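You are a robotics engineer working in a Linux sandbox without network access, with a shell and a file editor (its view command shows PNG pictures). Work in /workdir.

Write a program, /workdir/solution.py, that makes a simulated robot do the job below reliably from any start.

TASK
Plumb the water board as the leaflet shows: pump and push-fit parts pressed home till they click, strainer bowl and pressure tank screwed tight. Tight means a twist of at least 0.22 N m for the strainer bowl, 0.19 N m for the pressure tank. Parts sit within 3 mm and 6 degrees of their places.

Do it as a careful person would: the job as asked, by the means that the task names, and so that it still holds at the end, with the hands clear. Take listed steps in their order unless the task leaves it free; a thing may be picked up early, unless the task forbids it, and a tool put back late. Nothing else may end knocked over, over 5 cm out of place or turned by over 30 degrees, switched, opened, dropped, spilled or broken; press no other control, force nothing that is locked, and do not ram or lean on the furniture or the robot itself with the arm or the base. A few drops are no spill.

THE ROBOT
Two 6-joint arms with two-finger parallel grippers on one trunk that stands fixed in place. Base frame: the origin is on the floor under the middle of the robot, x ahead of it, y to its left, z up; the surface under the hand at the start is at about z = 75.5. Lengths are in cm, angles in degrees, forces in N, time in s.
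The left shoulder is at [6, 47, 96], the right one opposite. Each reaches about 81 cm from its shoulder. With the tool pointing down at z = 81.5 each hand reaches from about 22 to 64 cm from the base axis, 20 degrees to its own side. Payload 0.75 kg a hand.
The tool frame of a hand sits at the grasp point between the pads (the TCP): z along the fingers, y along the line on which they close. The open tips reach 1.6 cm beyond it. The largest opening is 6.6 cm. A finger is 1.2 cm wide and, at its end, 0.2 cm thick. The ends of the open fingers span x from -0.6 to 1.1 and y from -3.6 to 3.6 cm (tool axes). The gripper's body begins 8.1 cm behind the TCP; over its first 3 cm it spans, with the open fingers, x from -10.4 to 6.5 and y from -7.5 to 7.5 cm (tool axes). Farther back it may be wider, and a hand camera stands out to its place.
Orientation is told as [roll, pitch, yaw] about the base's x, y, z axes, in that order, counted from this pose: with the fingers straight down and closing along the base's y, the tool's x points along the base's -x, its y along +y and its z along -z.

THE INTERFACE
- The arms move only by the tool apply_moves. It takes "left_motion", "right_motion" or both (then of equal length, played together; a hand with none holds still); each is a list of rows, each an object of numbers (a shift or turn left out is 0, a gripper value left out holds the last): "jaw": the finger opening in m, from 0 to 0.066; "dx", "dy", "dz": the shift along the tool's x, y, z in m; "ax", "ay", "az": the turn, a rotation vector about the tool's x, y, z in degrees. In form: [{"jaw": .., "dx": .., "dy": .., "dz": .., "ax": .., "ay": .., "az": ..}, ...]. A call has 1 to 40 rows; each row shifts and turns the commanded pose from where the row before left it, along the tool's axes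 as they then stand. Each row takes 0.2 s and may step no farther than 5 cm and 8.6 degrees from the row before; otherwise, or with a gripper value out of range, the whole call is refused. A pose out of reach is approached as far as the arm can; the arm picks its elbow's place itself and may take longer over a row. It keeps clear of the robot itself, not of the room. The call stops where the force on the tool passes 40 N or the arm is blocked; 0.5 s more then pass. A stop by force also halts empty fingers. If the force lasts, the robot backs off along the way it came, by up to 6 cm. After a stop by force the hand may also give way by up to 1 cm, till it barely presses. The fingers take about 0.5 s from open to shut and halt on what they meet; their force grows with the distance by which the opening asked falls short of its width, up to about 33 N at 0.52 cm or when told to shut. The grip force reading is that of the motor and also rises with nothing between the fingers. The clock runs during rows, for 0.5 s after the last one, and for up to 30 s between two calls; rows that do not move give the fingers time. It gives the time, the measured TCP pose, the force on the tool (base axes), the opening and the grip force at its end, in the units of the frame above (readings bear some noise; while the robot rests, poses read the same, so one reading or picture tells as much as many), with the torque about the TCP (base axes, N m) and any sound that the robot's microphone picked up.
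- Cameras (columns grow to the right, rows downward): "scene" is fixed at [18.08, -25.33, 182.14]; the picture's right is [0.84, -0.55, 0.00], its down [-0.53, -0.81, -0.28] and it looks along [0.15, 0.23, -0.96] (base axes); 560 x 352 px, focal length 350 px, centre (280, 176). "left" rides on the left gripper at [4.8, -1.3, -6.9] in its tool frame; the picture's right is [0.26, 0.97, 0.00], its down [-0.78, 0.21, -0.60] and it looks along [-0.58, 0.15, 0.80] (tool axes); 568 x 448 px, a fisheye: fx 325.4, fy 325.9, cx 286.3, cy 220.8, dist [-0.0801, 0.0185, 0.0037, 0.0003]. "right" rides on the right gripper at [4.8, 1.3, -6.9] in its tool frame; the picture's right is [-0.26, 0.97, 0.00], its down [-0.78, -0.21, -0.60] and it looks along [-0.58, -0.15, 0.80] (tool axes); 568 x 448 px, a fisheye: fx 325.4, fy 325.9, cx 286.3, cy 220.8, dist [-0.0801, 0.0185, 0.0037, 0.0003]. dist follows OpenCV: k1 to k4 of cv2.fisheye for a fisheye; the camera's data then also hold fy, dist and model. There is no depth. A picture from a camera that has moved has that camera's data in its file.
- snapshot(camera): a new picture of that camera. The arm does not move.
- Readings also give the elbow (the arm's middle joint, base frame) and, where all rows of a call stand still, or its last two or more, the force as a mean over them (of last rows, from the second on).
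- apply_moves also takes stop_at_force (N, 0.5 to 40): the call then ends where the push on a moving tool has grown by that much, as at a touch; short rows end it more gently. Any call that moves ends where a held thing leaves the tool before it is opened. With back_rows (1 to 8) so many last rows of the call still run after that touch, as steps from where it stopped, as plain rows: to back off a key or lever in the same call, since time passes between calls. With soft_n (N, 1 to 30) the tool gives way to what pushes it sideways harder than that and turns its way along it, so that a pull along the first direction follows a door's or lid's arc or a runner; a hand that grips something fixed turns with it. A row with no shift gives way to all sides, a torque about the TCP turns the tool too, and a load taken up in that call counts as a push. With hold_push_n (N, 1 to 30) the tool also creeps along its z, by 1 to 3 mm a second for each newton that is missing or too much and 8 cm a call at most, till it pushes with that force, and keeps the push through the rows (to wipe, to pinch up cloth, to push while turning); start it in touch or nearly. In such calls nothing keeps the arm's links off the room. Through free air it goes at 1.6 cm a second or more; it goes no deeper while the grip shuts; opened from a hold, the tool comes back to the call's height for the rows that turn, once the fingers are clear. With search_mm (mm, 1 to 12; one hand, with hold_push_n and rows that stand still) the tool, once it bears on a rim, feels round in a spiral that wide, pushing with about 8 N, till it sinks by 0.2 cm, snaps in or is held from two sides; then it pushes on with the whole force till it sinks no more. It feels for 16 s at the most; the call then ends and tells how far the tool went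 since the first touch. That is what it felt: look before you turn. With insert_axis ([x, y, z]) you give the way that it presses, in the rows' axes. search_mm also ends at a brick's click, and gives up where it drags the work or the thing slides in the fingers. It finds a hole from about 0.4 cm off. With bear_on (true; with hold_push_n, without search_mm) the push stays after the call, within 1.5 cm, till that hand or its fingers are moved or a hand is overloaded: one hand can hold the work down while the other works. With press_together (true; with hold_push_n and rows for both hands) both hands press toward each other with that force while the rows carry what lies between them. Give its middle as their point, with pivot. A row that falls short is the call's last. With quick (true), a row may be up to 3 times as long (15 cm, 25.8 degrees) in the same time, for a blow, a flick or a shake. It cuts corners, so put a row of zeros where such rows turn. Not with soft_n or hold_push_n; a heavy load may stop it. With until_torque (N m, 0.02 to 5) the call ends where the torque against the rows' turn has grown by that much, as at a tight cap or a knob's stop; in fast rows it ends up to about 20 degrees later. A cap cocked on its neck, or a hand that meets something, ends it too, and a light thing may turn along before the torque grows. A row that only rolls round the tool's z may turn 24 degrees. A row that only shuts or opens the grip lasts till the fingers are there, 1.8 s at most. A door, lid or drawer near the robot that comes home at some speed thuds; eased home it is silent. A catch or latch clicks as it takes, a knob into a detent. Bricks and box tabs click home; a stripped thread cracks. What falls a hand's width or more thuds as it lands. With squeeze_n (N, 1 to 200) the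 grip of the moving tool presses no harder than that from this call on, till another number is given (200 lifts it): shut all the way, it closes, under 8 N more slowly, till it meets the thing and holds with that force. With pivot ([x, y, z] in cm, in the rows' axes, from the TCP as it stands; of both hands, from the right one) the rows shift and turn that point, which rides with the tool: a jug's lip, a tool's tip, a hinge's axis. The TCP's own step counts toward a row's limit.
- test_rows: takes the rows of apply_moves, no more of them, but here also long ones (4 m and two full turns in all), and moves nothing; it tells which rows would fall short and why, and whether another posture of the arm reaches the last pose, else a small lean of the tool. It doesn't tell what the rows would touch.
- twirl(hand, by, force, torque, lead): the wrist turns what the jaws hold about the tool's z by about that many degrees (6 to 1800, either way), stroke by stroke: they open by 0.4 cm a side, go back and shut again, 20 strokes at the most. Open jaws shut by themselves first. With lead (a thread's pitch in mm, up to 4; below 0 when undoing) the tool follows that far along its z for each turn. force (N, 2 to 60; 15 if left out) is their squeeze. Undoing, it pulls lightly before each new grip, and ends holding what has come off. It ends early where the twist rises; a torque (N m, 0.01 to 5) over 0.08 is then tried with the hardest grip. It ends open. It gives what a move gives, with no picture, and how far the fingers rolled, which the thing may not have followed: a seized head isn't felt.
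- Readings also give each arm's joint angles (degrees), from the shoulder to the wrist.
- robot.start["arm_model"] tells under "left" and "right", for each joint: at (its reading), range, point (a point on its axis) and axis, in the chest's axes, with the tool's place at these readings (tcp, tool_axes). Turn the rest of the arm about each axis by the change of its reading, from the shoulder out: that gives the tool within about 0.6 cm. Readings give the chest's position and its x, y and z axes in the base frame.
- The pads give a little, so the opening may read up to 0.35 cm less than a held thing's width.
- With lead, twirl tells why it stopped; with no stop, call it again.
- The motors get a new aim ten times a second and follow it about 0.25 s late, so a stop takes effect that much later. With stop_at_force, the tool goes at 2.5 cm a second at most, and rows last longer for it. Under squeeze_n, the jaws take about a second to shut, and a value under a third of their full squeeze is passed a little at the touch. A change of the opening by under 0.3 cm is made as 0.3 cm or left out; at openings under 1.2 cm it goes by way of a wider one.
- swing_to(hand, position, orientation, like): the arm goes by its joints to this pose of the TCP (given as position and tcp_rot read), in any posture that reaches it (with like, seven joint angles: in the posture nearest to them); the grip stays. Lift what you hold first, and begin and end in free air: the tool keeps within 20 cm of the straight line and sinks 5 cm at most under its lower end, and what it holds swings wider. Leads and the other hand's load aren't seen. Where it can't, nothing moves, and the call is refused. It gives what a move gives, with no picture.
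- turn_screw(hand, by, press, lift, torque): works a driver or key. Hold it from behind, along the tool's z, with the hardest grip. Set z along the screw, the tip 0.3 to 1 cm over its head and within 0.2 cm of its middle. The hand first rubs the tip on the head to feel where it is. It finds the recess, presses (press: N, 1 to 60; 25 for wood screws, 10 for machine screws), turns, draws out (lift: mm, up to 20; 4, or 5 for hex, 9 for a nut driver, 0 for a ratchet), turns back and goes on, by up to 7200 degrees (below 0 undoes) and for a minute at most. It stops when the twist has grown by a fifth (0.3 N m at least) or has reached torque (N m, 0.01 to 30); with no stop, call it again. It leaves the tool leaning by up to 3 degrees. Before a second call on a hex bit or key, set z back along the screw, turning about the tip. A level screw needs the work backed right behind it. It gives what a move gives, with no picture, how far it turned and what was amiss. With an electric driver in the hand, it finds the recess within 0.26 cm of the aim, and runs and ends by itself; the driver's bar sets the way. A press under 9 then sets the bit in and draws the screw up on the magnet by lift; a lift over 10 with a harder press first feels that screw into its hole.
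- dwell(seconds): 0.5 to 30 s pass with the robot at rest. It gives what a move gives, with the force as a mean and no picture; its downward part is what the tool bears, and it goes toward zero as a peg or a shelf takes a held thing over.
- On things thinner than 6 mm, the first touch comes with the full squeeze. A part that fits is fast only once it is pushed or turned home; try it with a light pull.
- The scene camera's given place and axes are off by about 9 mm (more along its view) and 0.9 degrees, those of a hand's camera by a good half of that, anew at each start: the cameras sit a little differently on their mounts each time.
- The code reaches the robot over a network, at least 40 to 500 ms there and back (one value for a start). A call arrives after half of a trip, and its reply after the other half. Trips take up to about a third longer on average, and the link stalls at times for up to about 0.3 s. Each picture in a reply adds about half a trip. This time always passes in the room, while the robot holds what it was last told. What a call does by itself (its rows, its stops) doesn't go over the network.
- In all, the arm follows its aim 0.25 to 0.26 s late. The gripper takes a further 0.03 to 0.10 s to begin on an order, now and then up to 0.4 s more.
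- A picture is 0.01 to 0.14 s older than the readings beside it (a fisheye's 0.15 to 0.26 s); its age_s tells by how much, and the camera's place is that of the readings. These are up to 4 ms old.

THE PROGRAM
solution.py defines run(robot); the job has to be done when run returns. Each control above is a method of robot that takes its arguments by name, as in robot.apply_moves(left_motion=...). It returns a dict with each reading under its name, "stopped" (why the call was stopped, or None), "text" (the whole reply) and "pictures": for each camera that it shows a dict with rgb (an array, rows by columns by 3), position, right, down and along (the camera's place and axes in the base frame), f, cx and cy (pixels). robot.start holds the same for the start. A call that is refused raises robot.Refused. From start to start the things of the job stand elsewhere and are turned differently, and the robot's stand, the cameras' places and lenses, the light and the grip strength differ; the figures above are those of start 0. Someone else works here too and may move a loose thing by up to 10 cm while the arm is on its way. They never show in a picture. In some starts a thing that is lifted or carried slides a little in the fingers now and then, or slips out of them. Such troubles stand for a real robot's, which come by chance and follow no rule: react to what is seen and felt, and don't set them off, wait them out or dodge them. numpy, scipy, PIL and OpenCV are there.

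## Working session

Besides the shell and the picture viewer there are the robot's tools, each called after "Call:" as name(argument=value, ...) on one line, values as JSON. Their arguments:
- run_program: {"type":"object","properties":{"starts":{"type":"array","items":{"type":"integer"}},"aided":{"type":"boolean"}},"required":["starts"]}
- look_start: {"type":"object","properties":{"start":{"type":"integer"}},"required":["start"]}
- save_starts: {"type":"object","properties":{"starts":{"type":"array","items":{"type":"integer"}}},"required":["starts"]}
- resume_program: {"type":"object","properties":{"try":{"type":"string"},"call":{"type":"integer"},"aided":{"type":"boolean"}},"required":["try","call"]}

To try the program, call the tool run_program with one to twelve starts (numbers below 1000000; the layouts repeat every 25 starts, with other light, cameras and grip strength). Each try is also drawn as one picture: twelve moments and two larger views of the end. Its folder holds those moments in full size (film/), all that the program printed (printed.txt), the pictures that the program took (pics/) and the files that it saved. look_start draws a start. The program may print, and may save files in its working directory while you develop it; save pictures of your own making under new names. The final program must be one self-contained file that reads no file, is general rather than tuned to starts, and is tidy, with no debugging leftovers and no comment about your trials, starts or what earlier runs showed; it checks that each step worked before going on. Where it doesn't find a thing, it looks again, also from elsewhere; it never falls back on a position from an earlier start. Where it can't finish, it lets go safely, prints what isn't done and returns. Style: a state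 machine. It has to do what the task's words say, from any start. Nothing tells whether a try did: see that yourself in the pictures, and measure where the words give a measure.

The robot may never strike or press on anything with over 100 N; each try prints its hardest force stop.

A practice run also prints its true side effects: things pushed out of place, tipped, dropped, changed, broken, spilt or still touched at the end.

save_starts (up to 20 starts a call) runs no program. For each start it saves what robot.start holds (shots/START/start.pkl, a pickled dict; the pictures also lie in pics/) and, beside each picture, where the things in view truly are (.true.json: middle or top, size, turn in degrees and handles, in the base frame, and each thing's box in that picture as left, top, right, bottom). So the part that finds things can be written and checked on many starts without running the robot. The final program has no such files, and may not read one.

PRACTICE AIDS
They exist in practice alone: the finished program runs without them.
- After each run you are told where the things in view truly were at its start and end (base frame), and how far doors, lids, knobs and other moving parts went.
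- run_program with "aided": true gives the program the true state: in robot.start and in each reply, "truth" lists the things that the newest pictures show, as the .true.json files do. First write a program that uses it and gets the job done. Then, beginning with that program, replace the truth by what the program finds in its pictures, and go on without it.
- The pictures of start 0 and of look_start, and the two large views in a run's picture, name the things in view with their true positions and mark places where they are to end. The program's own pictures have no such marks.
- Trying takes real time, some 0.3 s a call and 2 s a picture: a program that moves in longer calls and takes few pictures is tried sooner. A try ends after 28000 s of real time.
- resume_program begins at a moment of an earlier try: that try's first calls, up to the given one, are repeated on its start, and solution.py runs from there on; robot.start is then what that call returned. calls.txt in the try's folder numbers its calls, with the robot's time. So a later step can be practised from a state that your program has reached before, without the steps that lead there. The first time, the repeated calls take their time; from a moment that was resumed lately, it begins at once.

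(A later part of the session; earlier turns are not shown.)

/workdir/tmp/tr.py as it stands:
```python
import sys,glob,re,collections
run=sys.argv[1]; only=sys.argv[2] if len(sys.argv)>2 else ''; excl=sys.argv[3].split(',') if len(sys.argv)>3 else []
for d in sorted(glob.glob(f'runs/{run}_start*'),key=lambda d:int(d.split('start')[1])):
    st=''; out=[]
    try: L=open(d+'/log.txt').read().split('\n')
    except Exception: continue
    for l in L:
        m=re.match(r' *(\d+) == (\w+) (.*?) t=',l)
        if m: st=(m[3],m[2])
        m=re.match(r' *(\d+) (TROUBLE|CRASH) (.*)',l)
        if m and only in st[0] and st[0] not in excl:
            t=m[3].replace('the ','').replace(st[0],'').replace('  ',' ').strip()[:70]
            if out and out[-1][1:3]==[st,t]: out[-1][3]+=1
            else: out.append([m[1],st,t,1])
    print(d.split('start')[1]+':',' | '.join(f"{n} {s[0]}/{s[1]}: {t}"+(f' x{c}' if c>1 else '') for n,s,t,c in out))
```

Call:
run_program(starts=[100,101,102,103,104,105,106,107,108,109,111,123], aided=true)

```text
start 100: the program ran to its end; ended at 1289 s after 725 calls; force stops 0; side effects: none; picture: runs/042_start100/film.png
truly, at the start (base frame, cm): sealing ring middle [38.0, 33.0, 77.2], turned -90.0 degrees; strainer screen middle [46.2, 22.2, 76.0], turned -139.0 degrees; water pump middle [32.1, -33.2, 77.2], turned -70.0 degrees; strainer bowl middle [31.0, 36.5, 78.6], turned -90.0 degrees; long link pipe middle [49.1, -37.1, 77.0], turned -83.0 degrees; short link pipe middle [57.7, -31.5, 77.0], turned -83.0 degrees; pressure tank middle [64.8, -24.3, 76.8], turned -35.0 degrees; pressure gauge middle [39.3, 47.3, 76.4], turned -74.0 degrees; blanking stop middle [53.1, 48.1, 74.9], turned 56.0 degrees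; riser pipe middle [46.0, 27.3, 77.5], turned -90.0 degrees; riser pipe middle [46.0, 37.7, 77.5], turned -90.0 degrees; riser pipe middle [46.0, 32.5, 77.5], turned -90.0 degrees; blue-handled stop valve middle [53.3, 32.5, 79.0], turned -90.0 degrees; red-handled stop valve middle [53.3, 27.3, 79.0], turned -90.0 degrees; green-handled stop valve middle [53.3, 37.7, 79.0], turned -90.0 degrees; parts board middle [42.5, 32.5, 75.9], turned -90.0 degrees
truly, at the end (base frame, cm): sealing ring middle [36.0, 16.0, 78.0], turned -133.0 degrees; strainer screen middle [36.0, 16.1, 80.2], turned -95.0 degrees; water pump middle [38.5, -3.3, 78.7], turned -90.0 degrees; strainer bowl middle [36.0, 16.0, 80.6], turned -167.0 degrees; long link pipe middle [34.0, 5.5, 80.5], turned 90.0 degrees; short link pipe middle [46.7, 1.0, 80.5], turned -90.0 degrees; pressure tank middle [50.5, -11.5, 85.3], turned 152.0 degrees; pressure gauge middle [50.5, -4.2, 80.3], turned 25.0 degrees; blanking stop middle [50.5, -17.8, 79.6], turned 52.0 degrees; riser pipe middle [50.5, 17.0, 81.0], turned -93.0 degrees; riser pipe middle [50.5, 11.8, 81.0], turned -109.0 degrees; riser pipe middle [50.5, 6.6, 81.0], turned -18.0 degrees; blue-handled stop valve middle [49.8, 17.0, 85.2], turned -88.0 degrees; red-handled stop valve middle [49.8, 11.8, 85.2], turned -90.0 degrees; green-handled stop valve middle [49.8, 6.6, 85.2], turned -91.0 degrees; parts board middle [42.5, 32.5, 75.9], turned -90.0 degrees

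start 101: the program ran to its end; ended at 1236 s after 803 calls; force stops 0; side effects: none; picture: runs/042_start101/film.png
truly, at the start (base frame, cm): sealing ring middle [45.2, 32.1, 77.2], turned -92.0 degrees; strainer screen middle [61.6, 47.6, 76.0], turned -117.0 degrees; water pump middle [40.6, -39.6, 77.2], turned -79.0 degrees; strainer bowl middle [38.3, 35.8, 78.6], turned -92.0 degrees; long link pipe middle [59.6, -35.8, 77.0], turned -78.0 degrees; short link pipe middle [60.8, -22.6, 76.6], turned 81.0 degrees; pressure tank middle [36.9, -25.3, 76.8], turned 93.0 degrees; pressure gauge middle [76.3, 28.2, 76.4], turned -20.0 degrees; blanking stop middle [71.5, 40.7, 74.9], turned 19.0 degrees; riser pipe middle [53.0, 26.2, 77.5], turned -92.0 degrees; riser pipe middle [53.4, 36.6, 77.5], turned -92.0 degrees; riser pipe middle [53.2, 31.4, 77.5], turned -92.0 degrees; blue-handled stop valve middle [60.5, 31.2, 79.0], turned -92.0 degrees; red-handled stop valve middle [60.4, 26.0, 79.0], turned -92.0 degrees; green-handled stop valve middle [60.7, 36.4, 79.0], turned -92.0 degrees; parts board middle [49.7, 31.5, 75.9], turned -92.0 degrees
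truly, at the end (base frame, cm): sealing ring middle [46.0, 15.9, 78.0], turned -148.0 degrees; strainer screen middle [46.0, 16.0, 80.2], turned -148.0 degrees; water pump middle [48.5, -3.3, 78.7], turned -90.0 degrees; strainer bowl middle [46.0, 16.0, 80.6], turned -163.0 degrees; long link pipe middle [44.0, 5.5, 80.5], turned -90.0 degrees; short link pipe middle [56.7, 1.0, 80.5], turned 90.0 degrees; pressure tank middle [60.5, -11.5, 85.3], turned -114.0 degrees; pressure gauge middle [60.5, -4.2, 80.3], turned -23.0 degrees; blanking stop middle [60.5, -17.8, 79.6], turned 136.0 degrees; riser pipe middle [60.5, 17.0, 81.0], turned -102.0 degrees; riser pipe middle [60.5, 11.8, 81.0], turned -49.0 degrees; riser pipe middle [60.5, 6.6, 81.0], turned -38.0 degrees; blue-handled stop valve middle [59.8, 17.0, 85.2], turned -89.0 degrees; red-handled stop valve middle [59.8, 11.8, 85.2], turned -89.0 degrees; green-handled stop valve middle [59.8, 6.6, 85.2], turned -90.0 degrees; parts board middle [49.7, 31.5, 75.9], turned -92.0 degrees

start 102: the program ran to its end; ended at 1355 s after 861 calls; force stops 1, the hardest at 40 N; side effects: none; picture: runs/042_start102/film.png
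truly, at the start (base frame, cm): sealing ring middle [49.8, 26.8, 77.2], turned -88.0 degrees; strainer screen middle [35.5, 21.0, 76.0], turned -95.0 degrees; water pump middle [40.6, -38.9, 77.2], turned 177.0 degrees; strainer bowl middle [42.7, 30.1, 78.6], turned -88.0 degrees; long link pipe middle [56.9, -35.2, 77.0], turned -88.0 degrees; short link pipe middle [70.7, -12.4, 75.0], turned 162.0 degrees; pressure tank middle [67.0, -38.9, 81.9], turned -88.0 degrees; pressure gauge middle [51.1, 40.4, 76.4], turned -55.0 degrees; blanking stop middle [35.8, 7.3, 74.9], turned -165.0 degrees; riser pipe middle [58.0, 21.4, 77.5], turned -88.0 degrees; riser pipe middle [57.6, 31.8, 77.5], turned -88.0 degrees; riser pipe middle [57.8, 26.6, 77.5], turned -88.0 degrees; blue-handled stop valve middle [65.1, 26.8, 79.0], turned -88.0 degrees; red-handled stop valve middle [65.3, 21.6, 79.0], turned -88.0 degrees; green-handled stop valve middle [65.0, 32.0, 79.0], turned -88.0 degrees; parts board middle [54.3, 26.5, 75.9], turned -88.0 degrees
truly, at the end (base frame, cm): sealing ring middle [46.0, 10.9, 78.0], turned -175.0 degrees; strainer screen middle [46.0, 11.0, 80.2], turned -90.0 degrees; water pump middle [48.5, -8.3, 78.7], turned -90.0 degrees; strainer bowl middle [46.0, 11.0, 80.6], turned -151.0 degrees; long link pipe middle [44.0, 0.5, 80.5], turned -90.0 degrees; short link pipe middle [56.8, -4.0, 80.5], turned -90.0 degrees; pressure tank middle [60.5, -16.5, 85.3], turned -34.0 degrees; pressure gauge middle [60.5, -9.2, 80.3], turned -125.0 degrees; blanking stop middle [60.5, -22.8, 79.6], turned 135.0 degrees; riser pipe middle [60.5, 12.0, 81.0], turned -59.0 degrees; riser pipe middle [60.5, 6.8, 81.0], turned -47.0 degrees; riser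 pipe middle [60.5, 1.6, 81.0], turned -43.0 degrees; blue-handled stop valve middle [59.8, 12.0, 85.2], turned -89.0 degrees; red-handled stop valve middle [59.8, 6.8, 85.2], turned -91.0 degrees; green-handled stop valve middle [59.8, 1.6, 85.2], turned -91.0 degrees; parts board middle [54.3, 26.5, 75.9], turned -88.0 degrees

start 103: the program ran to its end; ended at 1724 s after 863 calls; force stops 0; side effects: none; picture: runs/042_start103/film.png
truly, at the start (base frame, cm): sealing ring middle [43.0, 18.0, 77.2], turned -90.0 degrees; strainer screen middle [66.3, 6.9, 76.0], turned 105.0 degrees; water pump middle [35.4, -49.7, 77.2], turned -98.0 degrees; strainer bowl middle [36.0, 21.5, 78.6], turned -90.0 degrees; long link pipe middle [32.2, -33.4, 75.0], turned -97.0 degrees; short link pipe middle [57.7, -43.0, 77.0], turned -90.0 degrees; pressure tank middle [62.5, -36.8, 77.3], turned -49.0 degrees; pressure gauge middle [31.1, -4.1, 76.4], turned -75.0 degrees; blanking stop middle [50.0, 28.6, 74.9], turned 7.0 degrees; riser pipe middle [51.0, 12.3, 77.5], turned -90.0 degrees; riser pipe middle [51.0, 22.7, 77.5], turned -90.0 degrees; riser pipe middle [51.0, 17.5, 77.5], turned -90.0 degrees; blue-handled stop valve middle [58.3, 17.5, 79.0], turned -90.0 degrees; red-handled stop valve middle [58.3, 12.3, 79.0], turned -90.0 degrees; green-handled stop valve middle [58.3, 22.7, 79.0], turned -90.0 degrees; parts board middle [47.5, 17.5, 75.9], turned -90.0 degrees
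truly, at the end (base frame, cm): sealing ring middle [41.0, 1.0, 78.0], turned -119.0 degrees; strainer screen middle [40.9, 1.0, 80.2], turned 150.0 degrees; water pump middle [43.5, -18.3, 78.7], turned -90.0 degrees; strainer bowl middle [41.0, 1.0, 80.6], turned 131.0 degrees; long link pipe middle [39.0, -9.5, 80.5], turned -90.0 degrees; short link pipe middle [51.8, -14.0, 80.5], turned -90.0 degrees; pressure tank middle [55.5, -26.5, 85.3], turned -43.0 degrees; pressure gauge middle [55.5, -19.2, 80.3], turned 168.0 degrees; blanking stop middle [55.5, -32.8, 79.6], turned 54.0 degrees; riser pipe middle [55.5, 2.0, 81.0], turned -137.0 degrees; riser pipe middle [55.5, -3.2, 81.0], turned -172.0 degrees; riser pipe middle [55.5, -8.4, 81.0], turned -158.0 degrees; blue-handled stop valve middle [54.8, 2.0, 85.2], turned -89.0 degrees; red-handled stop valve middle [54.8, -3.2, 85.2], turned -93.0 degrees; green-handled stop valve middle [54.8, -8.4, 85.2], turned -93.0 degrees; parts board middle [54.5, -47.5, 75.1], turned -90.0 degrees

start 104: the program ran to its end; ended at 1558 s after 782 calls; force stops 3, the hardest at 40 N; side effects: none; picture: runs/042_start104/film.png
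truly, at the start (base frame, cm): sealing ring middle [42.4, 32.2, 77.2], turned -89.0 degrees; strainer screen middle [64.5, 4.2, 76.0], turned -15.0 degrees; water pump middle [37.1, -30.5, 77.2], turned -87.0 degrees; strainer bowl middle [35.3, 35.6, 78.6], turned -89.0 degrees; long link pipe middle [66.3, -15.8, 75.0], turned -113.0 degrees; short link pipe middle [70.7, -28.7, 75.0], turned 1.0 degrees; pressure tank middle [58.5, -36.5, 81.9], turned -90.0 degrees; pressure gauge middle [46.0, 46.4, 76.4], turned 160.0 degrees; blanking stop middle [64.0, 17.5, 74.9], turned 59.0 degrees; riser pipe middle [50.5, 26.7, 77.5], turned -89.0 degrees; riser pipe middle [50.3, 37.1, 77.5], turned -89.0 degrees; riser pipe middle [50.4, 31.9, 77.5], turned -89.0 degrees; blue-handled stop valve middle [57.7, 32.0, 79.0], turned -89.0 degrees; red-handled stop valve middle [57.8, 26.8, 79.0], turned -89.0 degrees; green-handled stop valve middle [57.7, 37.2, 79.0], turned -89.0 degrees; parts board middle [46.9, 31.8, 75.9], turned -89.0 degrees
truly, at the end (base frame, cm): sealing ring middle [41.0, 16.0, 78.0], turned -117.0 degrees; strainer screen middle [40.9, 16.0, 80.2], turned 55.0 degrees; water pump middle [43.5, -3.3, 78.7], turned -90.0 degrees; strainer bowl middle [41.0, 16.0, 80.6], turned -164.0 degrees; long link pipe middle [39.0, 5.5, 80.5], turned -90.0 degrees; short link pipe middle [51.7, 1.0, 80.5], turned 90.0 degrees; pressure tank middle [55.5, -11.5, 85.3], turned -80.0 degrees; pressure gauge middle [55.5, -4.2, 80.3], turned -161.0 degrees; blanking stop middle [55.5, -17.8, 79.6], turned 4.0 degrees; riser pipe middle [55.5, 17.0, 81.0], turned -90.0 degrees; riser pipe middle [55.5, 11.8, 81.0], turned -30.0 degrees; riser pipe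 middle [55.5, 6.6, 81.0], turned -37.0 degrees; blue-handled stop valve middle [54.8, 17.0, 85.2], turned -90.0 degrees; red-handled stop valve middle [54.8, 11.8, 85.2], turned -89.0 degrees; green-handled stop valve middle [54.8, 6.6, 85.2], turned -89.0 degrees; parts board middle [46.8, 31.8, 75.9], turned -89.0 degrees

start 105: the program ran to its end; ended at 1700 s after 1150 calls; force stops 0; side effects: none; picture: runs/042_start105/film.png
truly, at the start (base frame, cm): sealing ring middle [43.4, 18.9, 77.2], turned -93.0 degrees; strainer screen middle [64.5, 12.2, 76.0], turned -63.0 degrees; water pump middle [35.1, -50.3, 77.2], turned -85.0 degrees; strainer bowl middle [36.6, 22.8, 78.6], turned -93.0 degrees; long link pipe middle [32.1, -27.3, 75.0], turned 83.0 degrees; short link pipe middle [67.4, -47.5, 76.6], turned 174.0 degrees; pressure tank middle [70.2, -31.8, 76.8], turned -5.0 degrees; pressure gauge middle [67.8, 34.7, 76.4], turned -159.0 degrees; blanking stop middle [33.8, 4.2, 74.9], turned 124.0 degrees; riser pipe middle [51.1, 12.8, 77.5], turned -93.0 degrees; riser pipe middle [51.7, 23.2, 77.5], turned -93.0 degrees; riser pipe middle [51.4, 18.0, 77.5], turned -93.0 degrees; blue-handled stop valve middle [58.7, 17.6, 79.0], turned -93.0 degrees; red-handled stop valve middle [58.4, 12.4, 79.0], turned -93.0 degrees; green-handled stop valve middle [59.0, 22.8, 79.0], turned -93.0 degrees; parts board middle [47.9, 18.2, 75.9], turned -93.0 degrees
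truly, at the end (base frame, cm): sealing ring middle [41.0, 0.9, 78.0], turned 164.0 degrees; strainer screen middle [41.0, 1.0, 80.2], turned -55.0 degrees; water pump middle [43.5, -18.3, 78.7], turned -90.0 degrees; strainer bowl middle [41.0, 1.0, 80.6], turned 124.0 degrees; long link pipe middle [39.0, -9.5, 80.5], turned 90.0 degrees; short link pipe middle [51.8, -14.0, 80.5], turned -90.0 degrees; pressure tank middle [55.5, -26.5, 85.3], turned 87.0 degrees; pressure gauge middle [55.5, -19.2, 80.3], turned -164.0 degrees; blanking stop middle [55.5, -32.8, 79.6], turned -85.0 degrees; riser pipe middle [55.5, 2.0, 81.0], turned -142.0 degrees; riser pipe middle [55.5, -3.2, 81.0], turned -174.0 degrees; riser pipe middle [55.5, -8.4, 81.0], turned -161.0 degrees; blue-handled stop valve middle [54.8, 2.0, 85.2], turned -89.0 degrees; red-handled stop valve middle [54.8, -3.2, 85.2], turned -91.0 degrees; green-handled stop valve middle [54.8, -8.4, 85.2], turned -91.0 degrees; parts board middle [54.1, -45.9, 75.1], turned -93.0 degrees

start 106: the program ran to its end; ended at 1459 s after 717 calls; force stops 0; side effects: none; picture: runs/042_start106/film.png
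truly, at the start (base frame, cm): sealing ring middle [43.5, 43.8, 77.2], turned -93.0 degrees; strainer screen middle [27.5, 59.1, 76.0], turned -27.0 degrees; water pump middle [33.4, -21.1, 77.2], turned 96.0 degrees; strainer bowl middle [36.7, 47.6, 78.6], turned -93.0 degrees; long link pipe middle [49.5, -23.7, 77.0], turned -99.0 degrees; short link pipe middle [57.3, -13.3, 76.6], turned -114.0 degrees; pressure tank middle [58.8, -29.3, 81.9], turned -99.0 degrees; pressure gauge middle [59.5, 25.1, 76.4], turned 101.0 degrees; blanking stop middle [28.9, 23.4, 74.9], turned -123.0 degrees; riser pipe middle [51.2, 37.7, 77.5], turned -93.0 degrees; riser pipe middle [51.7, 48.1, 77.5], turned -93.0 degrees; riser pipe middle [51.5, 42.9, 77.5], turned -93.0 degrees; blue-handled stop valve middle [58.8, 42.6, 79.0], turned -93.0 degrees; red-handled stop valve middle [58.6, 37.4, 79.0], turned -93.0 degrees; green-handled stop valve middle [59.1, 47.8, 79.0], turned -93.0 degrees; parts board middle [55.4, -24.7, 75.1], turned -99.0 degrees
truly, at the end (base frame, cm): sealing ring middle [36.1, 26.1, 78.0], turned -115.0 degrees; strainer screen middle [36.0, 26.0, 80.2], turned -94.0 degrees; water pump middle [38.5, 6.7, 78.7], turned -90.0 degrees; strainer bowl middle [36.0, 26.0, 80.6], turned 175.0 degrees; long link pipe middle [34.0, 15.5, 80.5], turned -90.0 degrees; short link pipe middle [46.7, 11.0, 80.5], turned -90.0 degrees; pressure tank middle [50.5, -1.5, 85.3], turned 18.0 degrees; pressure gauge middle [50.5, 5.8, 80.3], turned 67.0 degrees; blanking stop middle [50.5, -7.8, 79.6], turned -45.0 degrees; riser pipe middle [50.5, 27.0, 81.0], turned -103.0 degrees; riser pipe middle [50.5, 21.8, 81.0], turned -130.0 degrees; riser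 pipe middle [50.5, 16.6, 81.0], turned -121.0 degrees; blue-handled stop valve middle [49.8, 27.0, 85.2], turned -89.0 degrees; red-handled stop valve middle [49.8, 21.8, 85.2], turned -89.0 degrees; green-handled stop valve middle [49.8, 16.6, 85.2], turned -89.0 degrees; parts board middle [47.6, 43.1, 75.9], turned -93.0 degrees

start 107: the program ran to its end; ended at 1606 s after 977 calls; force stops 0; side effects: none; picture: runs/042_start107/film.png
truly, at the start (base frame, cm): sealing ring middle [48.5, 46.2, 77.2], turned -93.0 degrees; strainer screen middle [56.4, 32.8, 76.0], turned 60.0 degrees; water pump middle [40.3, -27.4, 77.2], turned -88.0 degrees; strainer bowl middle [41.7, 50.0, 78.6], turned -93.0 degrees; long link pipe middle [55.3, -23.4, 77.0], turned -92.0 degrees; short link pipe middle [69.1, -13.0, 76.6], turned -100.0 degrees; pressure tank middle [74.9, -20.8, 76.8], turned 147.0 degrees; pressure gauge middle [76.1, 34.3, 76.4], turned -94.0 degrees; blanking stop middle [33.3, 46.3, 74.9], turned -67.0 degrees; riser pipe middle [56.2, 40.1, 77.5], turned -93.0 degrees; riser pipe middle [56.7, 50.5, 77.5], turned -93.0 degrees; riser pipe middle [56.5, 45.3, 77.5], turned -93.0 degrees; blue-handled stop valve middle [63.8, 44.9, 79.0], turned -93.0 degrees; red-handled stop valve middle [63.5, 39.7, 79.0], turned -93.0 degrees; green-handled stop valve middle [64.1, 50.1, 79.0], turned -93.0 degrees; parts board middle [53.0, 45.4, 75.9], turned -93.0 degrees
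truly, at the end (base frame, cm): sealing ring middle [46.0, 26.0, 78.0], turned -108.0 degrees; strainer screen middle [45.9, 26.0, 80.2], turned 124.0 degrees; water pump middle [48.5, 6.7, 78.7], turned -90.0 degrees; strainer bowl middle [46.0, 26.0, 80.6], turned -119.0 degrees; long link pipe middle [44.0, 15.5, 80.5], turned -90.0 degrees; short link pipe middle [56.7, 11.0, 80.5], turned 90.0 degrees; pressure tank middle [60.5, -1.5, 85.3], turned 140.0 degrees; pressure gauge middle [60.5, 5.8, 80.3], turned -160.0 degrees; blanking stop middle [60.5, -7.8, 79.6], turned -81.0 degrees; riser pipe middle [60.5, 27.0, 81.0], turned -102.0 degrees; riser pipe middle [60.5, 21.8, 81.0], turned -125.0 degrees; riser pipe middle [60.5, 16.6, 81.0], turned 161.0 degrees; blue-handled stop valve middle [59.8, 27.0, 85.2], turned -89.0 degrees; red-handled stop valve middle [59.8, 21.8, 85.2], turned -88.0 degrees; green-handled stop valve middle [59.8, 16.6, 85.2], turned -89.0 degrees; parts board middle [53.0, 45.4, 75.9], turned -93.0 degrees

start 108: the program ran to its end; ended at 1210 s after 774 calls; force stops 1, the hardest at 40 N; side effects: none; picture: runs/042_start108/film.png
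truly, at the start (base frame, cm): sealing ring middle [39.6, 32.6, 77.2], turned -90.0 degrees; strainer screen middle [65.4, 12.4, 76.0], turned -143.0 degrees; water pump middle [35.0, -34.7, 77.2], turned 85.0 degrees; strainer bowl middle [32.6, 36.1, 78.6], turned -90.0 degrees; long link pipe middle [48.4, -31.6, 77.0], turned -84.0 degrees; short link pipe middle [57.1, -26.2, 77.0], turned -84.0 degrees; pressure tank middle [71.6, -28.8, 76.8], turned 38.0 degrees; pressure gauge middle [66.7, 25.7, 76.4], turned 122.0 degrees; blanking stop middle [50.9, 47.2, 74.9], turned 67.0 degrees; riser pipe middle [47.6, 26.9, 77.5], turned -90.0 degrees; riser pipe middle [47.6, 37.3, 77.5], turned -90.0 degrees; riser pipe middle [47.6, 32.1, 77.5], turned -90.0 degrees; blue-handled stop valve middle [54.9, 32.1, 79.0], turned -90.0 degrees; red-handled stop valve middle [54.9, 26.9, 79.0], turned -90.0 degrees; green-handled stop valve middle [54.9, 37.3, 79.0], turned -90.0 degrees; parts board middle [44.1, 32.1, 75.9], turned -90.0 degrees
truly, at the end (base frame, cm): sealing ring middle [41.0, 16.0, 78.0], turned -135.0 degrees; strainer screen middle [41.0, 16.0, 80.2], turned -88.0 degrees; water pump middle [43.5, -3.3, 78.7], turned -90.0 degrees; strainer bowl middle [41.0, 16.0, 80.6], turned -171.0 degrees; long link pipe middle [39.0, 5.5, 80.5], turned 90.0 degrees; short link pipe middle [51.7, 1.0, 80.5], turned -90.0 degrees; pressure tank middle [55.5, -11.5, 85.3], turned 135.0 degrees; pressure gauge middle [55.5, -4.2, 80.3], turned 118.0 degrees; blanking stop middle [55.5, -17.8, 79.6], turned 34.0 degrees; riser pipe middle [55.5, 17.0, 81.0], turned -90.0 degrees; riser pipe middle [55.5, 11.8, 81.0], turned 154.0 degrees; riser pipe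 middle [55.5, 6.6, 81.0], turned 149.0 degrees; blue-handled stop valve middle [54.8, 17.0, 85.2], turned -90.0 degrees; red-handled stop valve middle [54.8, 11.8, 85.2], turned -89.0 degrees; green-handled stop valve middle [54.8, 6.6, 85.2], turned -90.0 degrees; parts board middle [44.0, 32.2, 75.9], turned -90.0 degrees

start 109: the program ran to its end; ended at 1220 s after 714 calls; force stops 0; side effects: none; picture: runs/042_start109/film.png
truly, at the start (base frame, cm): sealing ring middle [43.0, 33.0, 77.2], turned -90.0 degrees; strainer screen middle [30.8, 14.9, 76.0], turned 67.0 degrees; water pump middle [34.3, -36.2, 77.2], turned -79.0 degrees; strainer bowl middle [36.0, 36.5, 78.6], turned -90.0 degrees; long link pipe middle [65.8, -18.8, 75.0], turned -117.0 degrees; short link pipe middle [53.4, -22.3, 76.6], turned -103.0 degrees; pressure tank middle [74.7, -30.7, 76.8], turned -146.0 degrees; pressure gauge middle [44.7, 21.4, 76.4], turned -17.0 degrees; blanking stop middle [45.6, 44.4, 74.9], turned -124.0 degrees; riser pipe middle [51.0, 27.3, 77.5], turned -90.0 degrees; riser pipe middle [51.0, 37.7, 77.5], turned -90.0 degrees; riser pipe middle [51.0, 32.5, 77.5], turned -90.0 degrees; blue-handled stop valve middle [58.3, 32.5, 79.0], turned -90.0 degrees; red-handled stop valve middle [58.3, 27.3, 79.0], turned -90.0 degrees; green-handled stop valve middle [58.3, 37.7, 79.0], turned -90.0 degrees; parts board middle [47.5, 32.5, 75.9], turned -90.0 degrees
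truly, at the end (base frame, cm): sealing ring middle [41.0, 16.1, 78.0], turned -151.0 degrees; strainer screen middle [41.0, 16.0, 80.2], turned 74.0 degrees; water pump middle [43.5, -3.3, 78.7], turned -90.0 degrees; strainer bowl middle [41.0, 16.0, 80.6], turned -160.0 degrees; long link pipe middle [39.0, 5.5, 80.5], turned -90.0 degrees; short link pipe middle [51.7, 1.0, 80.5], turned -90.0 degrees; pressure tank middle [55.5, -11.5, 85.3], turned 24.0 degrees; pressure gauge middle [55.5, -4.2, 80.3], turned 11.0 degrees; blanking stop middle [55.5, -17.8, 79.6], turned 136.0 degrees; riser pipe middle [55.5, 17.0, 81.0], turned -102.0 degrees; riser pipe middle [55.5, 11.8, 81.0], turned -114.0 degrees; riser pipe middle [55.5, 6.6, 81.0], turned -49.0 degrees; blue-handled stop valve middle [54.8, 17.0, 85.2], turned -89.0 degrees; red-handled stop valve middle [54.8, 11.8, 85.2], turned -90.0 degrees; green-handled stop valve middle [54.8, 6.6, 85.2], turned -88.0 degrees; parts board middle [47.5, 32.5, 75.9], turned -90.0 degrees

start 111: the program ran to its end; ended at 1461 s after 780 calls; force stops 0; side effects: none; picture: runs/042_start111/film.png
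truly, at the start (base frame, cm): sealing ring middle [48.0, 33.0, 77.2], turned -90.0 degrees; strainer screen middle [36.2, 21.0, 76.0], turned -144.0 degrees; water pump middle [40.4, -31.1, 77.2], turned 93.0 degrees; strainer bowl middle [41.0, 36.5, 78.6], turned -90.0 degrees; long link pipe middle [66.9, -17.1, 76.6], turned -115.0 degrees; short link pipe middle [72.8, -32.8, 75.0], turned -2.0 degrees; pressure tank middle [63.5, -36.5, 81.9], turned -90.0 degrees; pressure gauge middle [36.6, 13.5, 76.4], turned 156.0 degrees; blanking stop middle [70.6, 46.9, 74.9], turned 140.0 degrees; riser pipe middle [56.0, 27.3, 77.5], turned -90.0 degrees; riser pipe middle [56.0, 37.7, 77.5], turned -90.0 degrees; riser pipe middle [56.0, 32.5, 77.5], turned -90.0 degrees; blue-handled stop valve middle [63.3, 32.5, 79.0], turned -90.0 degrees; red-handled stop valve middle [63.3, 27.3, 79.0], turned -90.0 degrees; green-handled stop valve middle [63.3, 37.7, 79.0], turned -90.0 degrees; parts board middle [52.5, 32.5, 75.9], turned -90.0 degrees
truly, at the end (base frame, cm): sealing ring middle [45.9, 16.0, 78.0], turned -139.0 degrees; strainer screen middle [46.0, 16.1, 80.2], turned 82.0 degrees; water pump middle [48.5, -3.3, 78.7], turned -90.0 degrees; strainer bowl middle [46.0, 16.0, 80.6], turned -160.0 degrees; long link pipe middle [44.0, 5.5, 80.5], turned -90.0 degrees; short link pipe middle [56.7, 1.0, 80.5], turned -90.0 degrees; pressure tank middle [60.5, -11.5, 85.3], turned 13.0 degrees; pressure gauge middle [60.5, -4.2, 80.3], turned 125.0 degrees; blanking stop middle [60.5, -17.8, 79.6], turned -64.0 degrees; riser pipe middle [60.5, 17.0, 81.0], turned -102.0 degrees; riser pipe middle [60.5, 11.8, 81.0], turned -50.0 degrees; riser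 pipe middle [60.5, 6.6, 81.0], turned -48.0 degrees; blue-handled stop valve middle [59.8, 17.0, 85.2], turned -89.0 degrees; red-handled stop valve middle [59.8, 11.8, 85.2], turned -89.0 degrees; green-handled stop valve middle [59.8, 6.6, 85.2], turned -90.0 degrees; parts board middle [52.4, 32.5, 75.9], turned -90.0 degrees

start 123: the program ran to its end; ended at 1353 s after 780 calls; force stops 0; side effects: none; picture: runs/042_start123/film.png
truly, at the start (base frame, cm): sealing ring middle [48.0, 33.0, 77.2], turned -90.0 degrees; strainer screen middle [48.7, 44.8, 76.0], turned -31.0 degrees; water pump middle [37.8, -33.0, 77.2], turned 90.0 degrees; strainer bowl middle [41.0, 36.5, 78.6], turned -90.0 degrees; long link pipe middle [52.5, -34.4, 77.0], turned -87.0 degrees; short link pipe middle [69.2, -18.5, 75.0], turned 147.0 degrees; pressure tank middle [62.7, -37.8, 81.9], turned -87.0 degrees; pressure gauge middle [41.4, 50.2, 76.4], turned 175.0 degrees; blanking stop middle [57.4, 22.1, 74.9], turned -141.0 degrees; riser pipe middle [56.0, 27.3, 77.5], turned -90.0 degrees; riser pipe middle [56.0, 37.7, 77.5], turned -90.0 degrees; riser pipe middle [56.0, 32.5, 77.5], turned -90.0 degrees; blue-handled stop valve middle [63.3, 32.5, 79.0], turned -90.0 degrees; red-handled stop valve middle [63.3, 27.3, 79.0], turned -90.0 degrees; green-handled stop valve middle [63.3, 37.7, 79.0], turned -90.0 degrees; parts board middle [52.5, 32.5, 75.9], turned -90.0 degrees
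truly, at the end (base frame, cm): sealing ring middle [45.9, 16.0, 78.0], turned -139.0 degrees; strainer screen middle [46.0, 16.0, 80.2], turned -66.0 degrees; water pump middle [48.5, -3.3, 78.7], turned -90.0 degrees; strainer bowl middle [46.0, 16.0, 80.6], turned -151.0 degrees; long link pipe middle [44.0, 5.5, 80.5], turned -90.0 degrees; short link pipe middle [56.8, 1.0, 80.5], turned 90.0 degrees; pressure tank middle [60.5, -11.5, 85.3], turned -95.0 degrees; pressure gauge middle [60.5, -4.2, 80.3], turned -91.0 degrees; riser pipe middle [60.5, 17.0, 81.0], turned -117.0 degrees; riser pipe middle [60.5, 11.8, 81.0], turned -156.0 degrees; riser pipe middle [60.5, 6.6, 81.0], turned -33.0 degrees; blue-handled stop valve middle [59.8, 17.0, 85.2], turned -90.0 degrees; red-handled stop valve middle [59.8, 11.8, 85.2], turned -90.0 degrees; green-handled stop valve middle [59.8, 6.6, 85.2], turned -90.0 degrees; parts board middle [52.3, 32.9, 75.9], turned -89.0 degrees; parts board middle [58.5, -34.1, 75.1], turned -87.0 degrees
```

```bash
cd /workdir && python3 tmp/tr.py 042 | cut -c1-400; grep -c SKIP runs/042_*/log.txt | tr '\n' ' '; grep -h "CRASH" runs/042_*/log.txt | cut -c1-300; ls runs/042_start123; cat runs/042_start123/printed.txt | head
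```

```text
100: 
101: 
102: 110 screen/pick: is not in its place | 227 short link/pick: right arm stopped in row 1 (right hand): force on tool passed its limi
103: 
104: 85 pump/dip: right arm stopped in row 3 (right hand): force on tool passed its limi | 92 pump/align: right arm stopped in row 2 (right hand): force on tool passed its limi
105: 458 stop/pick: has not been seen | 546 gauge/pick: is not in its place | 729 gauge/dip: does not go in x2
106: 213 short link/pick: fingers missed
107: 144 bowl/pick: is not in its place
108: 
109: 
111: 113 screen/pick: is not in its place | 467 stop/pick: fingers missed
123: 420 stop/pick: fingers met something at | 449 stop/pick: fingers missed
runs/042_start100/log.txt:0 runs/042_start101/log.txt:0 runs/042_start102/log.txt:0 runs/042_start103/log.txt:0 runs/042_start104/log.txt:0 runs/042_start105/log.txt:0 runs/042_start106/log.txt:0 runs/042_start107/log.txt:0 runs/042_start108/log.txt:0 runs/042_start109/log.txt:0 runs/042_start111/log.txt:0 runs/042_start123/log.txt:0 aims.txt
calls.txt
ck
film
film.png
fits
log.txt
moves.txt
pics
printed.txt
solution.py
```

View /workdir/runs/042_start123/film.png

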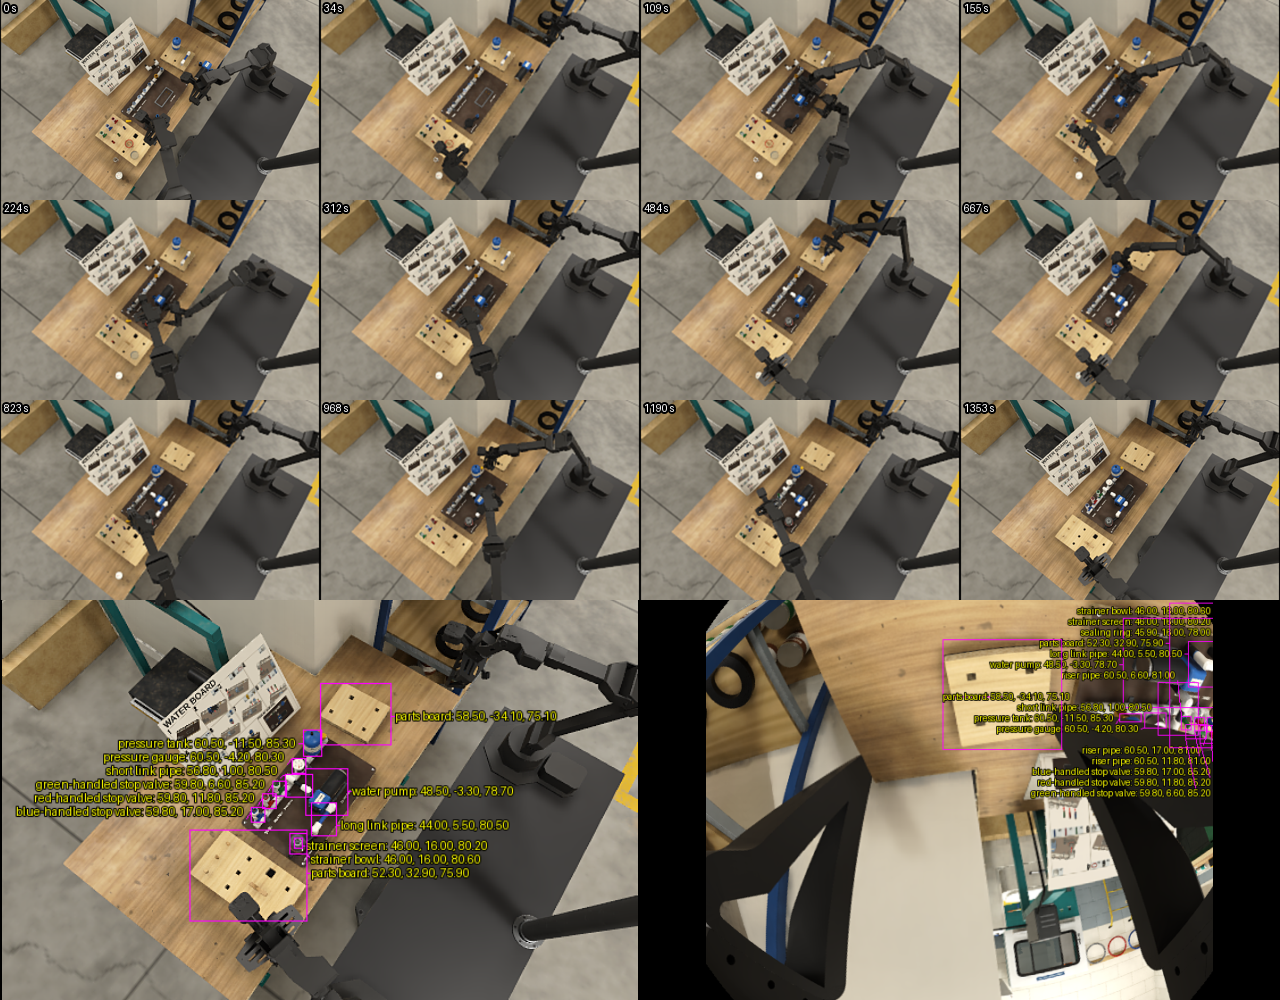

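```bash
cd /workdir && python3 tmp/w.py 042 123 405 530 'settle|anchor|sink|creep|over|touch' | cut -c1-170 | tail -48
```

```text
437 == pick stop
437 take left h(0, 0, .7) d1.65 u2 r0.0 at=[58.37 22.67 74.90] tilt=90.01
439 spot .92 n=38 ste=-.0,.0,.2,-.1,.1,-.1 pic=97 err=[.70 .29 -.08] tilt 90.0/90
441 spot .90 n=46 ste=.0,-.0,.1,-.1,-.0,.1 pic=98 err=[.64 .26 .03] tilt 90.0/90
449 gripped miss=[.26 -.39 -.15 -.39 -.07 .01] width=.00 wanted=1.66 lean=105.82 tilt=22.67 q=29.1,44.9,82.5,-15.1,32.5,-71.1
449 TROUBLE fingers missed stop
449 == recover stop
452 == locate stop
462 located [59.44 22.87 74.90]
462 == pick stop
462 take left h(0, 0, .7) d1.18 u1 r0.0 at=[59.44 22.87 74.90] tilt=89.99
464 spot .93 n=36 ste=-.0,.0,.3,-.1,-.0,-.0 pic=99 err=[.67 .20 -.04] tilt 90.0/88
466 spot .84 n=33 ste=-.1,.0,.4,.0,.0,-.0 pic=100 err=[.69 .23 -.06] tilt 90.1/88
471 gripped miss=[.34 .08 .05 -.01 .00 -.05] width=1.05 wanted=1.18 lean=105.07 tilt=25.34 q=30.2,49.4,74.4,-23.7,41.8,116.0
471 == lift stop
472 == inspect stop
473 spot .88 n=26 ste=-1.2,.6,-.2,.1,.4,.1 pic=101 err=[.72 .33 -.11] tilt 91.1/89
473 way pass 16.37 lean=106.21 w=1.05
473 == hand_over stop
475 spot .73 n=14 ste=-.1,.1,.3,.0,-.0,-.0 pic=102 err=[.80 .11 .06] tilt 71.6/70
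475 take right h(0, 0, 2.85) d1.8 u0 r0 at=[37.04 -1.27 100.79] tilt=71.58
477 spot .91 n=32 ste=-.9,-.3,1.1,-.1,.2,-.1 pic=103 err=[.66 .38 .00] tilt 70.5/70
479 spot .86 n=36 ste=-.5,-.1,.7,.0,-.1,-.0 pic=104 err=[.67 .34 -.04] tilt 70.1/70
486 gripped miss=[-.09 .09 -.24 .07 .01 -.07] width=1.64 wanted=1.80 lean=30.00 tilt=49.75 q=39.8,23.8,78.4,50.1,65.9,40.5
489 == inspect stop
490 spot .85 n=43 ste=-.5,-.9,-.9,.0,.0,-.1 pic=105 err=[.69 .35 -.09] tilt 68.8/70
490 way fix 3.07 lean=28.51 w=1.64
490 == align stop
494 spot .75 n=51 ste=.3,-1.0,.0,-.1,-.1,-.1 pic=108 err=[.68 .31 .15] tilt .7/1
494 == dip stop
497 spot .77 n=55 ste=-.4,-.1,-.0,.1,.0,-.1 pic=111 err=[.73 .25 .01] tilt .8/2
506 == enter stop
507 dipped h=.73 [-.03 .02] t-.1,.4 F5,3,5 Tz0.02 w=1.64
507 == press stop
509 F9 h=.28 [.03 .04] t0.2,-.2 F6,2,18 Tz0.00 w=1.64
510 F16 h=.19 [-.02 .03] t0.0,-.1 F-5,-3,21 Tz0.00 w=1.64 s=snap
511 == done stop
513 == choose stop
513 == pick gauge
513 take left h(0, 0, 3.8) d4.2 u0 r0 at=[41.97 50.59 76.80] tilt=.03
515 spot .74 n=38 ste=-.1,.0,.0,-.0,-.2,-.3 pic=112 err=[.55 .24 -.39] tilt .1/0
517 spot 1.00 n=52 ste=-.0,.0,.0,-.0,.1,-.2 pic=113 err=[.51 .39 -.59] tilt .1/0
524 gripped miss=[.19 .07 .22 -.00 -.05 -.05] width=4.06 wanted=4.20 lean=20.00 tilt=20.05 q=-5.3,34.4,99.1,.7,68.7,-4.1
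524 == lift gauge
525 == inspect gauge
526 spot 1.00 n=51 ste=-.1,.4,.0,.2,.1,-.4 pic=114 err=[.71 .44 -.76] tilt 1.1/1
526 way lay 27.87 lean=19.74 w=4.06
526 == set_down gauge
```

```bash
cd /workdir && python3 tmp/w.py 042 104 60 125 'settle|anchor|sink|creep' | cut -c1-170 | head -50
```

```text
60 spot .53 n=158 ste=.2,.6,.4,-.0,.1,-.0 pic=8 err=[.09 .59 .03] tilt .4/1
60 == dip pump
65 spot .56 n=195 ste=-.2,-.5,-.2,.0,-.1,.0 pic=11 err=[.19 .55 .08] tilt .7/0
71 over 1 h=1.06 [-.08 -.01] t-.5,.4 F-15,-16,-4 Tz0.01 w=4.91
75 touch h=.59 [.01 -.10] t-.7,.5 F-6,-6,-1 Tz0.09 w=4.84
75 == enter pump
76 dipped h=.44 [.04 .01] t0.4,-.2 F19,21,-9 Tz0.12 w=4.84
78 spot .60 n=206 ste=.7,3.2,1.1,-.2,-.0,.2 pic=14 err=[.09 .47 .05] tilt 3.1/3
78 seen h=.64 [-.31 -.14] t1.1,2.9 F19,21,-9 Tz0.12 w=4.84
79 dipped h=.36 [.02 -.03] t0.3,.5 F12,14,10 Tz0.13 w=4.76
81 spot .61 n=206 ste=-.6,5.5,1.3,-.4,-.1,.3 pic=17 err=[.14 .54 .09] tilt 6.0/6
81 seen h=.61 [-.53 -.15] t-.2,6.0 F12,14,10 Tz0.13 w=4.76
81 == dip pump
82 drawn 3 h=.67 [-.43 .10] t-.1,5.9 F11,13,-15 Tz-.03 w=4.76
83 drawn 5 h=.85 [-.26 .36] t0.5,5.6 F14,14,-16 Tz0.02 w=4.76
84 drawn 8 h=1.01 [-.16 .53] t0.9,5.4 F14,16,-18 Tz0.04 w=4.76
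85 TROUBLE right arm stopped in row 3 (right hand): force on tool passed its limit at 40 N
85 == recover pump
88 == lift pump
89 drawn 3 h=1.06 [.04 .58] t0.9,4.9 F2,2,-11 Tz0.00 w=4.76
90 == inspect pump
91 spot .63 n=74 ste=2.6,.1,.3,.1,.1,.0 pic=18 err=[.09 .46 .09] tilt 7.2/7
91 way fix 7.06 lean=11.88 w=4.76
91 == align pump
92 TROUBLE right arm stopped in row 2 (right hand): force on tool passed its limit at 40 N
92 == recover pump
93 == lift pump
94 == inspect pump
95 spot .61 n=71 ste=2.0,.7,.5,-.0,.2,-.1 pic=19 err=[.10 .63 .02] tilt 7.4/6
95 way fix 11.86 lean=11.32 w=4.72
95 == align pump
101 spot .46 n=120 ste=-1.3,-.1,-.1,.0,-.1,.1 pic=22 err=[.13 .57 .01] tilt 2.0/2
101 spot .49 n=124 ste=-1.5,-.3,-1.5,-.0,-.2,.1 pic=23 err=[.07 .51 .02] tilt 2.2/2
101 spot .49 n=126 ste=-1.3,-.3,-1.3,-.0,-.1,.1 pic=24 err=[.08 .52 .01] tilt 2.0/2
101 == dip pump
107 spot .58 n=191 ste=-.6,-.8,-1.3,.0,-.1,.0 pic=27 err=[.11 .55 .05] tilt 1.1/1
111 over 1 h=1.09 [.09 .04] t-.2,-.1 F-6,-6,-4 Tz0.02 w=4.72
116 touch h=.58 [.00 -.01] t-.4,.1 F-2,-0,2 Tz-.10 w=4.72
116 == enter pump
117 dipped h=.25 [.08 .10] t0.4,.0 F6,9,-1 Tz-.15 w=4.72
119 spot .62 n=201 ste=-.9,.0,-.2,-.0,-.0,.0 pic=30 err=[.08 .51 .10] tilt .4/0
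119 seen h=.20 [-.07 -.08] t-.4,-.0 F6,9,-1 Tz-.15 w=4.72
119 == press pump
122 F9 h=.19 [.15 .15] t0.4,-.3 F10,12,15 Tz-.02 w=4.72
123 F16 h=.20 [.13 .14] t0.5,-.2 F3,2,21 Tz0.00 w=4.72
124 F22 h=.19 [.12 .10] t0.5,-.0 F4,5,26 Tz0.03 w=4.72
125 F28 h=.10 [.17 .07] t0.4,-.2 F7,8,27 Tz0.03 w=4.72 s=snap
```

```bash
cd /workdir && python3 tmp/w.py 042 105 540 1000 'settle|anchor|sink|creep|drawn|enter|== dip|touch' | cut -c1-150 | awk 'NR<75'
```

```text
540 F16 h=.24 [.22 -.09] t-.1,-.3 F5,-1,24 Tz0.14 w=1.66
541 F22 h=.14 [.27 -.12] t-.3,-.2 F12,0,30 Tz0.27 w=1.66 s=snap
542 == done stop
544 == choose stop
544 == pick gauge
544 take left h(0, 0, 3.8) d4.2 u0 r0 at=[67.59 35.33 76.80] tilt=.13
546 spot .08 n=5 ste=.0,-.0,.0,-.9,.9,-.2 pic=106 err=[.58 -5.89 -.13] tilt .2/180
546 TROUBLE gauge is not in its place
546 == recover gauge
548 == locate gauge
558 located [65.42 44.32 75.91]
558 == pick gauge
558 take left h(0, 0, .8) d1.16 u1 r0 at=[65.42 44.32 75.91] tilt=179.97
560 spot .44 n=14 ste=.0,-.0,.0,-.4,.0,-.7 pic=107 err=[-.66 .55 -.59] tilt 180.0/180
562 spot .60 n=25 ste=-.0,-.1,-.0,.2,.0,-.2 pic=108 err=[-.65 .58 -.50] tilt 179.9/180
567 gripped miss=[.06 -.32 .00 -.09 .00 .02] width=1.52 wanted=1.16 lean=160.00 tilt=20.09 q=2.1,47.5,71.6,2.7,40.4,1.7
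567 == lift gauge
568 == inspect gauge
569 spot .56 n=27 ste=-.2,-.5,-.0,.4,-.0,-.3 pic=109 err=[-.36 .66 -.60] tilt 179.3/180
569 way pass 16.50 lean=160.21 w=1.52
569 == hand_over gauge
571 spot .60 n=28 ste=.8,.5,.9,.3,.2,-.4 pic=110 err=[-.08 .33 .10] tilt 49.2/49
571 take right h(0, 0, 3.8) d4.2 u0 r0 at=[35.15 -1.57 101.20] tilt=49.17
573 spot .68 n=24 ste=-.3,-.7,-.9,.1,.3,.2 pic=111 err=[-.09 .59 .20] tilt 49.3/49
575 spot .68 n=31 ste=2.3,1.9,3.2,-.2,.2,-.1 pic=112 err=[-.12 .71 .09] tilt 50.5/49
582 gripped miss=[-.02 .05 -.03 -.06 -.08 .06] width=4.11 wanted=4.20 lean=10.00 tilt=41.34 q=53.7,10.5,93.8,16.0,36.7,-2.0
585 == inspect gauge
586 spot .63 n=35 ste=-1.9,1.5,.7,.0,.0,-.3 pic=113 err=[.14 .80 -.12] tilt 48.3/49
586 way fix 3.88 lean=7.48 w=4.11
586 == align gauge
590 spot .78 n=73 ste=3.3,-1.4,.0,.1,.1,.5 pic=116 err=[.03 .40 .04] tilt 4.1/6
593 spot .72 n=69 ste=1.6,1.6,.0,-.1,.0,-.1 pic=119 err=[.07 .43 .04] tilt 2.9/2
599 over 1 h=1.92 [-.01 .02] t-.2,.2 F-14,-10,0 Tz0.01 w=4.07
602 == enter gauge
603 dipped h=1.88 [.11 .11] t-.1,.0 F14,10,7 Tz-.08 w=4.07
604 dipped h=1.87 [.13 .11] t0.3,-.4 F2,1,13 Tz-.04 w=4.07
605 dipped h=1.88 [.14 .11] t0.3,-.4 F-6,-4,12 Tz0.04 w=4.07
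610 spot .70 n=68 ste=.4,.8,.0,-.0,.0,.1 pic=122 err=[.10 .43 .00] tilt 1.0/1
614 over 2 h=2.07 [.12 .05] t0.2,-.0 F21,14,-1 Tz-.06 w=4.07
617 == enter gauge
618 dipped h=1.79 [.17 -.04] t0.1,-.4 F13,11,14 Tz-.14 w=4.07
619 dipped h=1.80 [.15 -.05] t0.0,-.4 F-10,-8,10 Tz0.11 w=4.07
620 dipped h=1.81 [.13 -.05] t0.0,-.3 F-9,-8,10 Tz0.09 w=4.07
626 spot .77 n=107 ste=.6,1.1,.0,-.1,.1,-.0 pic=126 err=[.03 .42 -.03] tilt 1.2/1
627 over 3 h=2.25 [.10 .10] t0.1,.1 F2,2,4 Tz-.06 w=4.07
631 == enter gauge
632 dipped h=1.84 [.03 .02] t-.1,.2 F12,10,13 Tz-.11 w=4.07
633 dipped h=1.83 [.04 .02] t0.0,-.1 F12,10,17 Tz-.05 w=4.07
634 dipped h=1.83 [.04 .02] t0.0,-.1 F4,4,15 Tz0.07 w=4.07
641 spot .79 n=112 ste=.0,.1,.0,.0,-.0,.0 pic=130 err=[.07 .37 -.05] tilt .5/0
646 over 4 h=2.14 [.00 .00] t-.1,.1 F-16,-13,-0 Tz0.06 w=4.07
649 == enter gauge
650 dipped h=1.83 [.02 -.07] t-.1,-.1 F12,10,14 Tz-.04 w=4.07
651 dipped h=1.81 [.08 -.08] t0.0,-.3 F-5,-4,14 Tz0.09 w=4.03
652 dipped h=1.80 [.08 -.09] t0.1,-.3 F14,9,15 Tz-.12 w=4.03
657 spot .76 n=75 ste=.4,1.6,-.0,-.0,-.0,.0 pic=133 err=[.18 .33 -.02] tilt 1.9/3
662 over 5 h=2.18 [.22 .06] t0.1,-.4 F-0,-1,0 Tz0.01 w=4.03
666 == enter gauge
667 dipped h=1.84 [.13 .08] t-.1,-.2 F-5,-3,8 Tz-.01 w=4.03
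668 dipped h=1.83 [.15 .09] t-.1,-.2 F4,4,16 Tz-.08 w=4.03
669 dipped h=1.83 [.15 .09] t-.1,-.2 F3,3,16 Tz-.13 w=4.03
674 spot .80 n=112 ste=-.3,-.3,.0,.0,-.0,-.0 pic=137 err=[.17 .34 -.11] tilt .3/1
678 over 6 h=2.11 [-.01 .18] t0.1,-.0 F3,2,4 Tz-.05 w=4.03
681 == enter gauge
682 dipped h=1.80 [-.08 .12] t-.2,-.1 F7,7,13 Tz-.22 w=4.03
683 dipped h=1.80 [-.06 .13] t0.0,-.3 F12,10,16 Tz-.13 w=4.03
684 dipped h=1.80 [-.07 .12] t0.0,-.3 F5,5,14 Tz-.05 w=4.03
690 spot .83 n=117 ste=.0,.1,-.0,-.0,-.0,.0 pic=141 err=[.17 .32 -.06] tilt .3/2
695 over 7 h=2.09 [.06 -.11] t0.2,.1 F-16,-10,1 Tz-.08 w=4.03
698 == enter gauge
699 dipped h=1.78 [.05 -.17] t0.0,.0 F9,8,12 Tz-.10 w=4.03
700 dipped h=1.76 [.11 -.18] t0.0,-.1 F-0,-1,15 Tz0.00 w=4.03
701 dipped h=1.77 [.11 -.19] t-.0,-.2 F13,11,16 Tz-.15 w=4.03
707 spot .81 n=78 ste=.4,1.3,-.0,-.1,.0,.0 pic=144 err=[.25 .31 -.02] tilt 1.3/4
```

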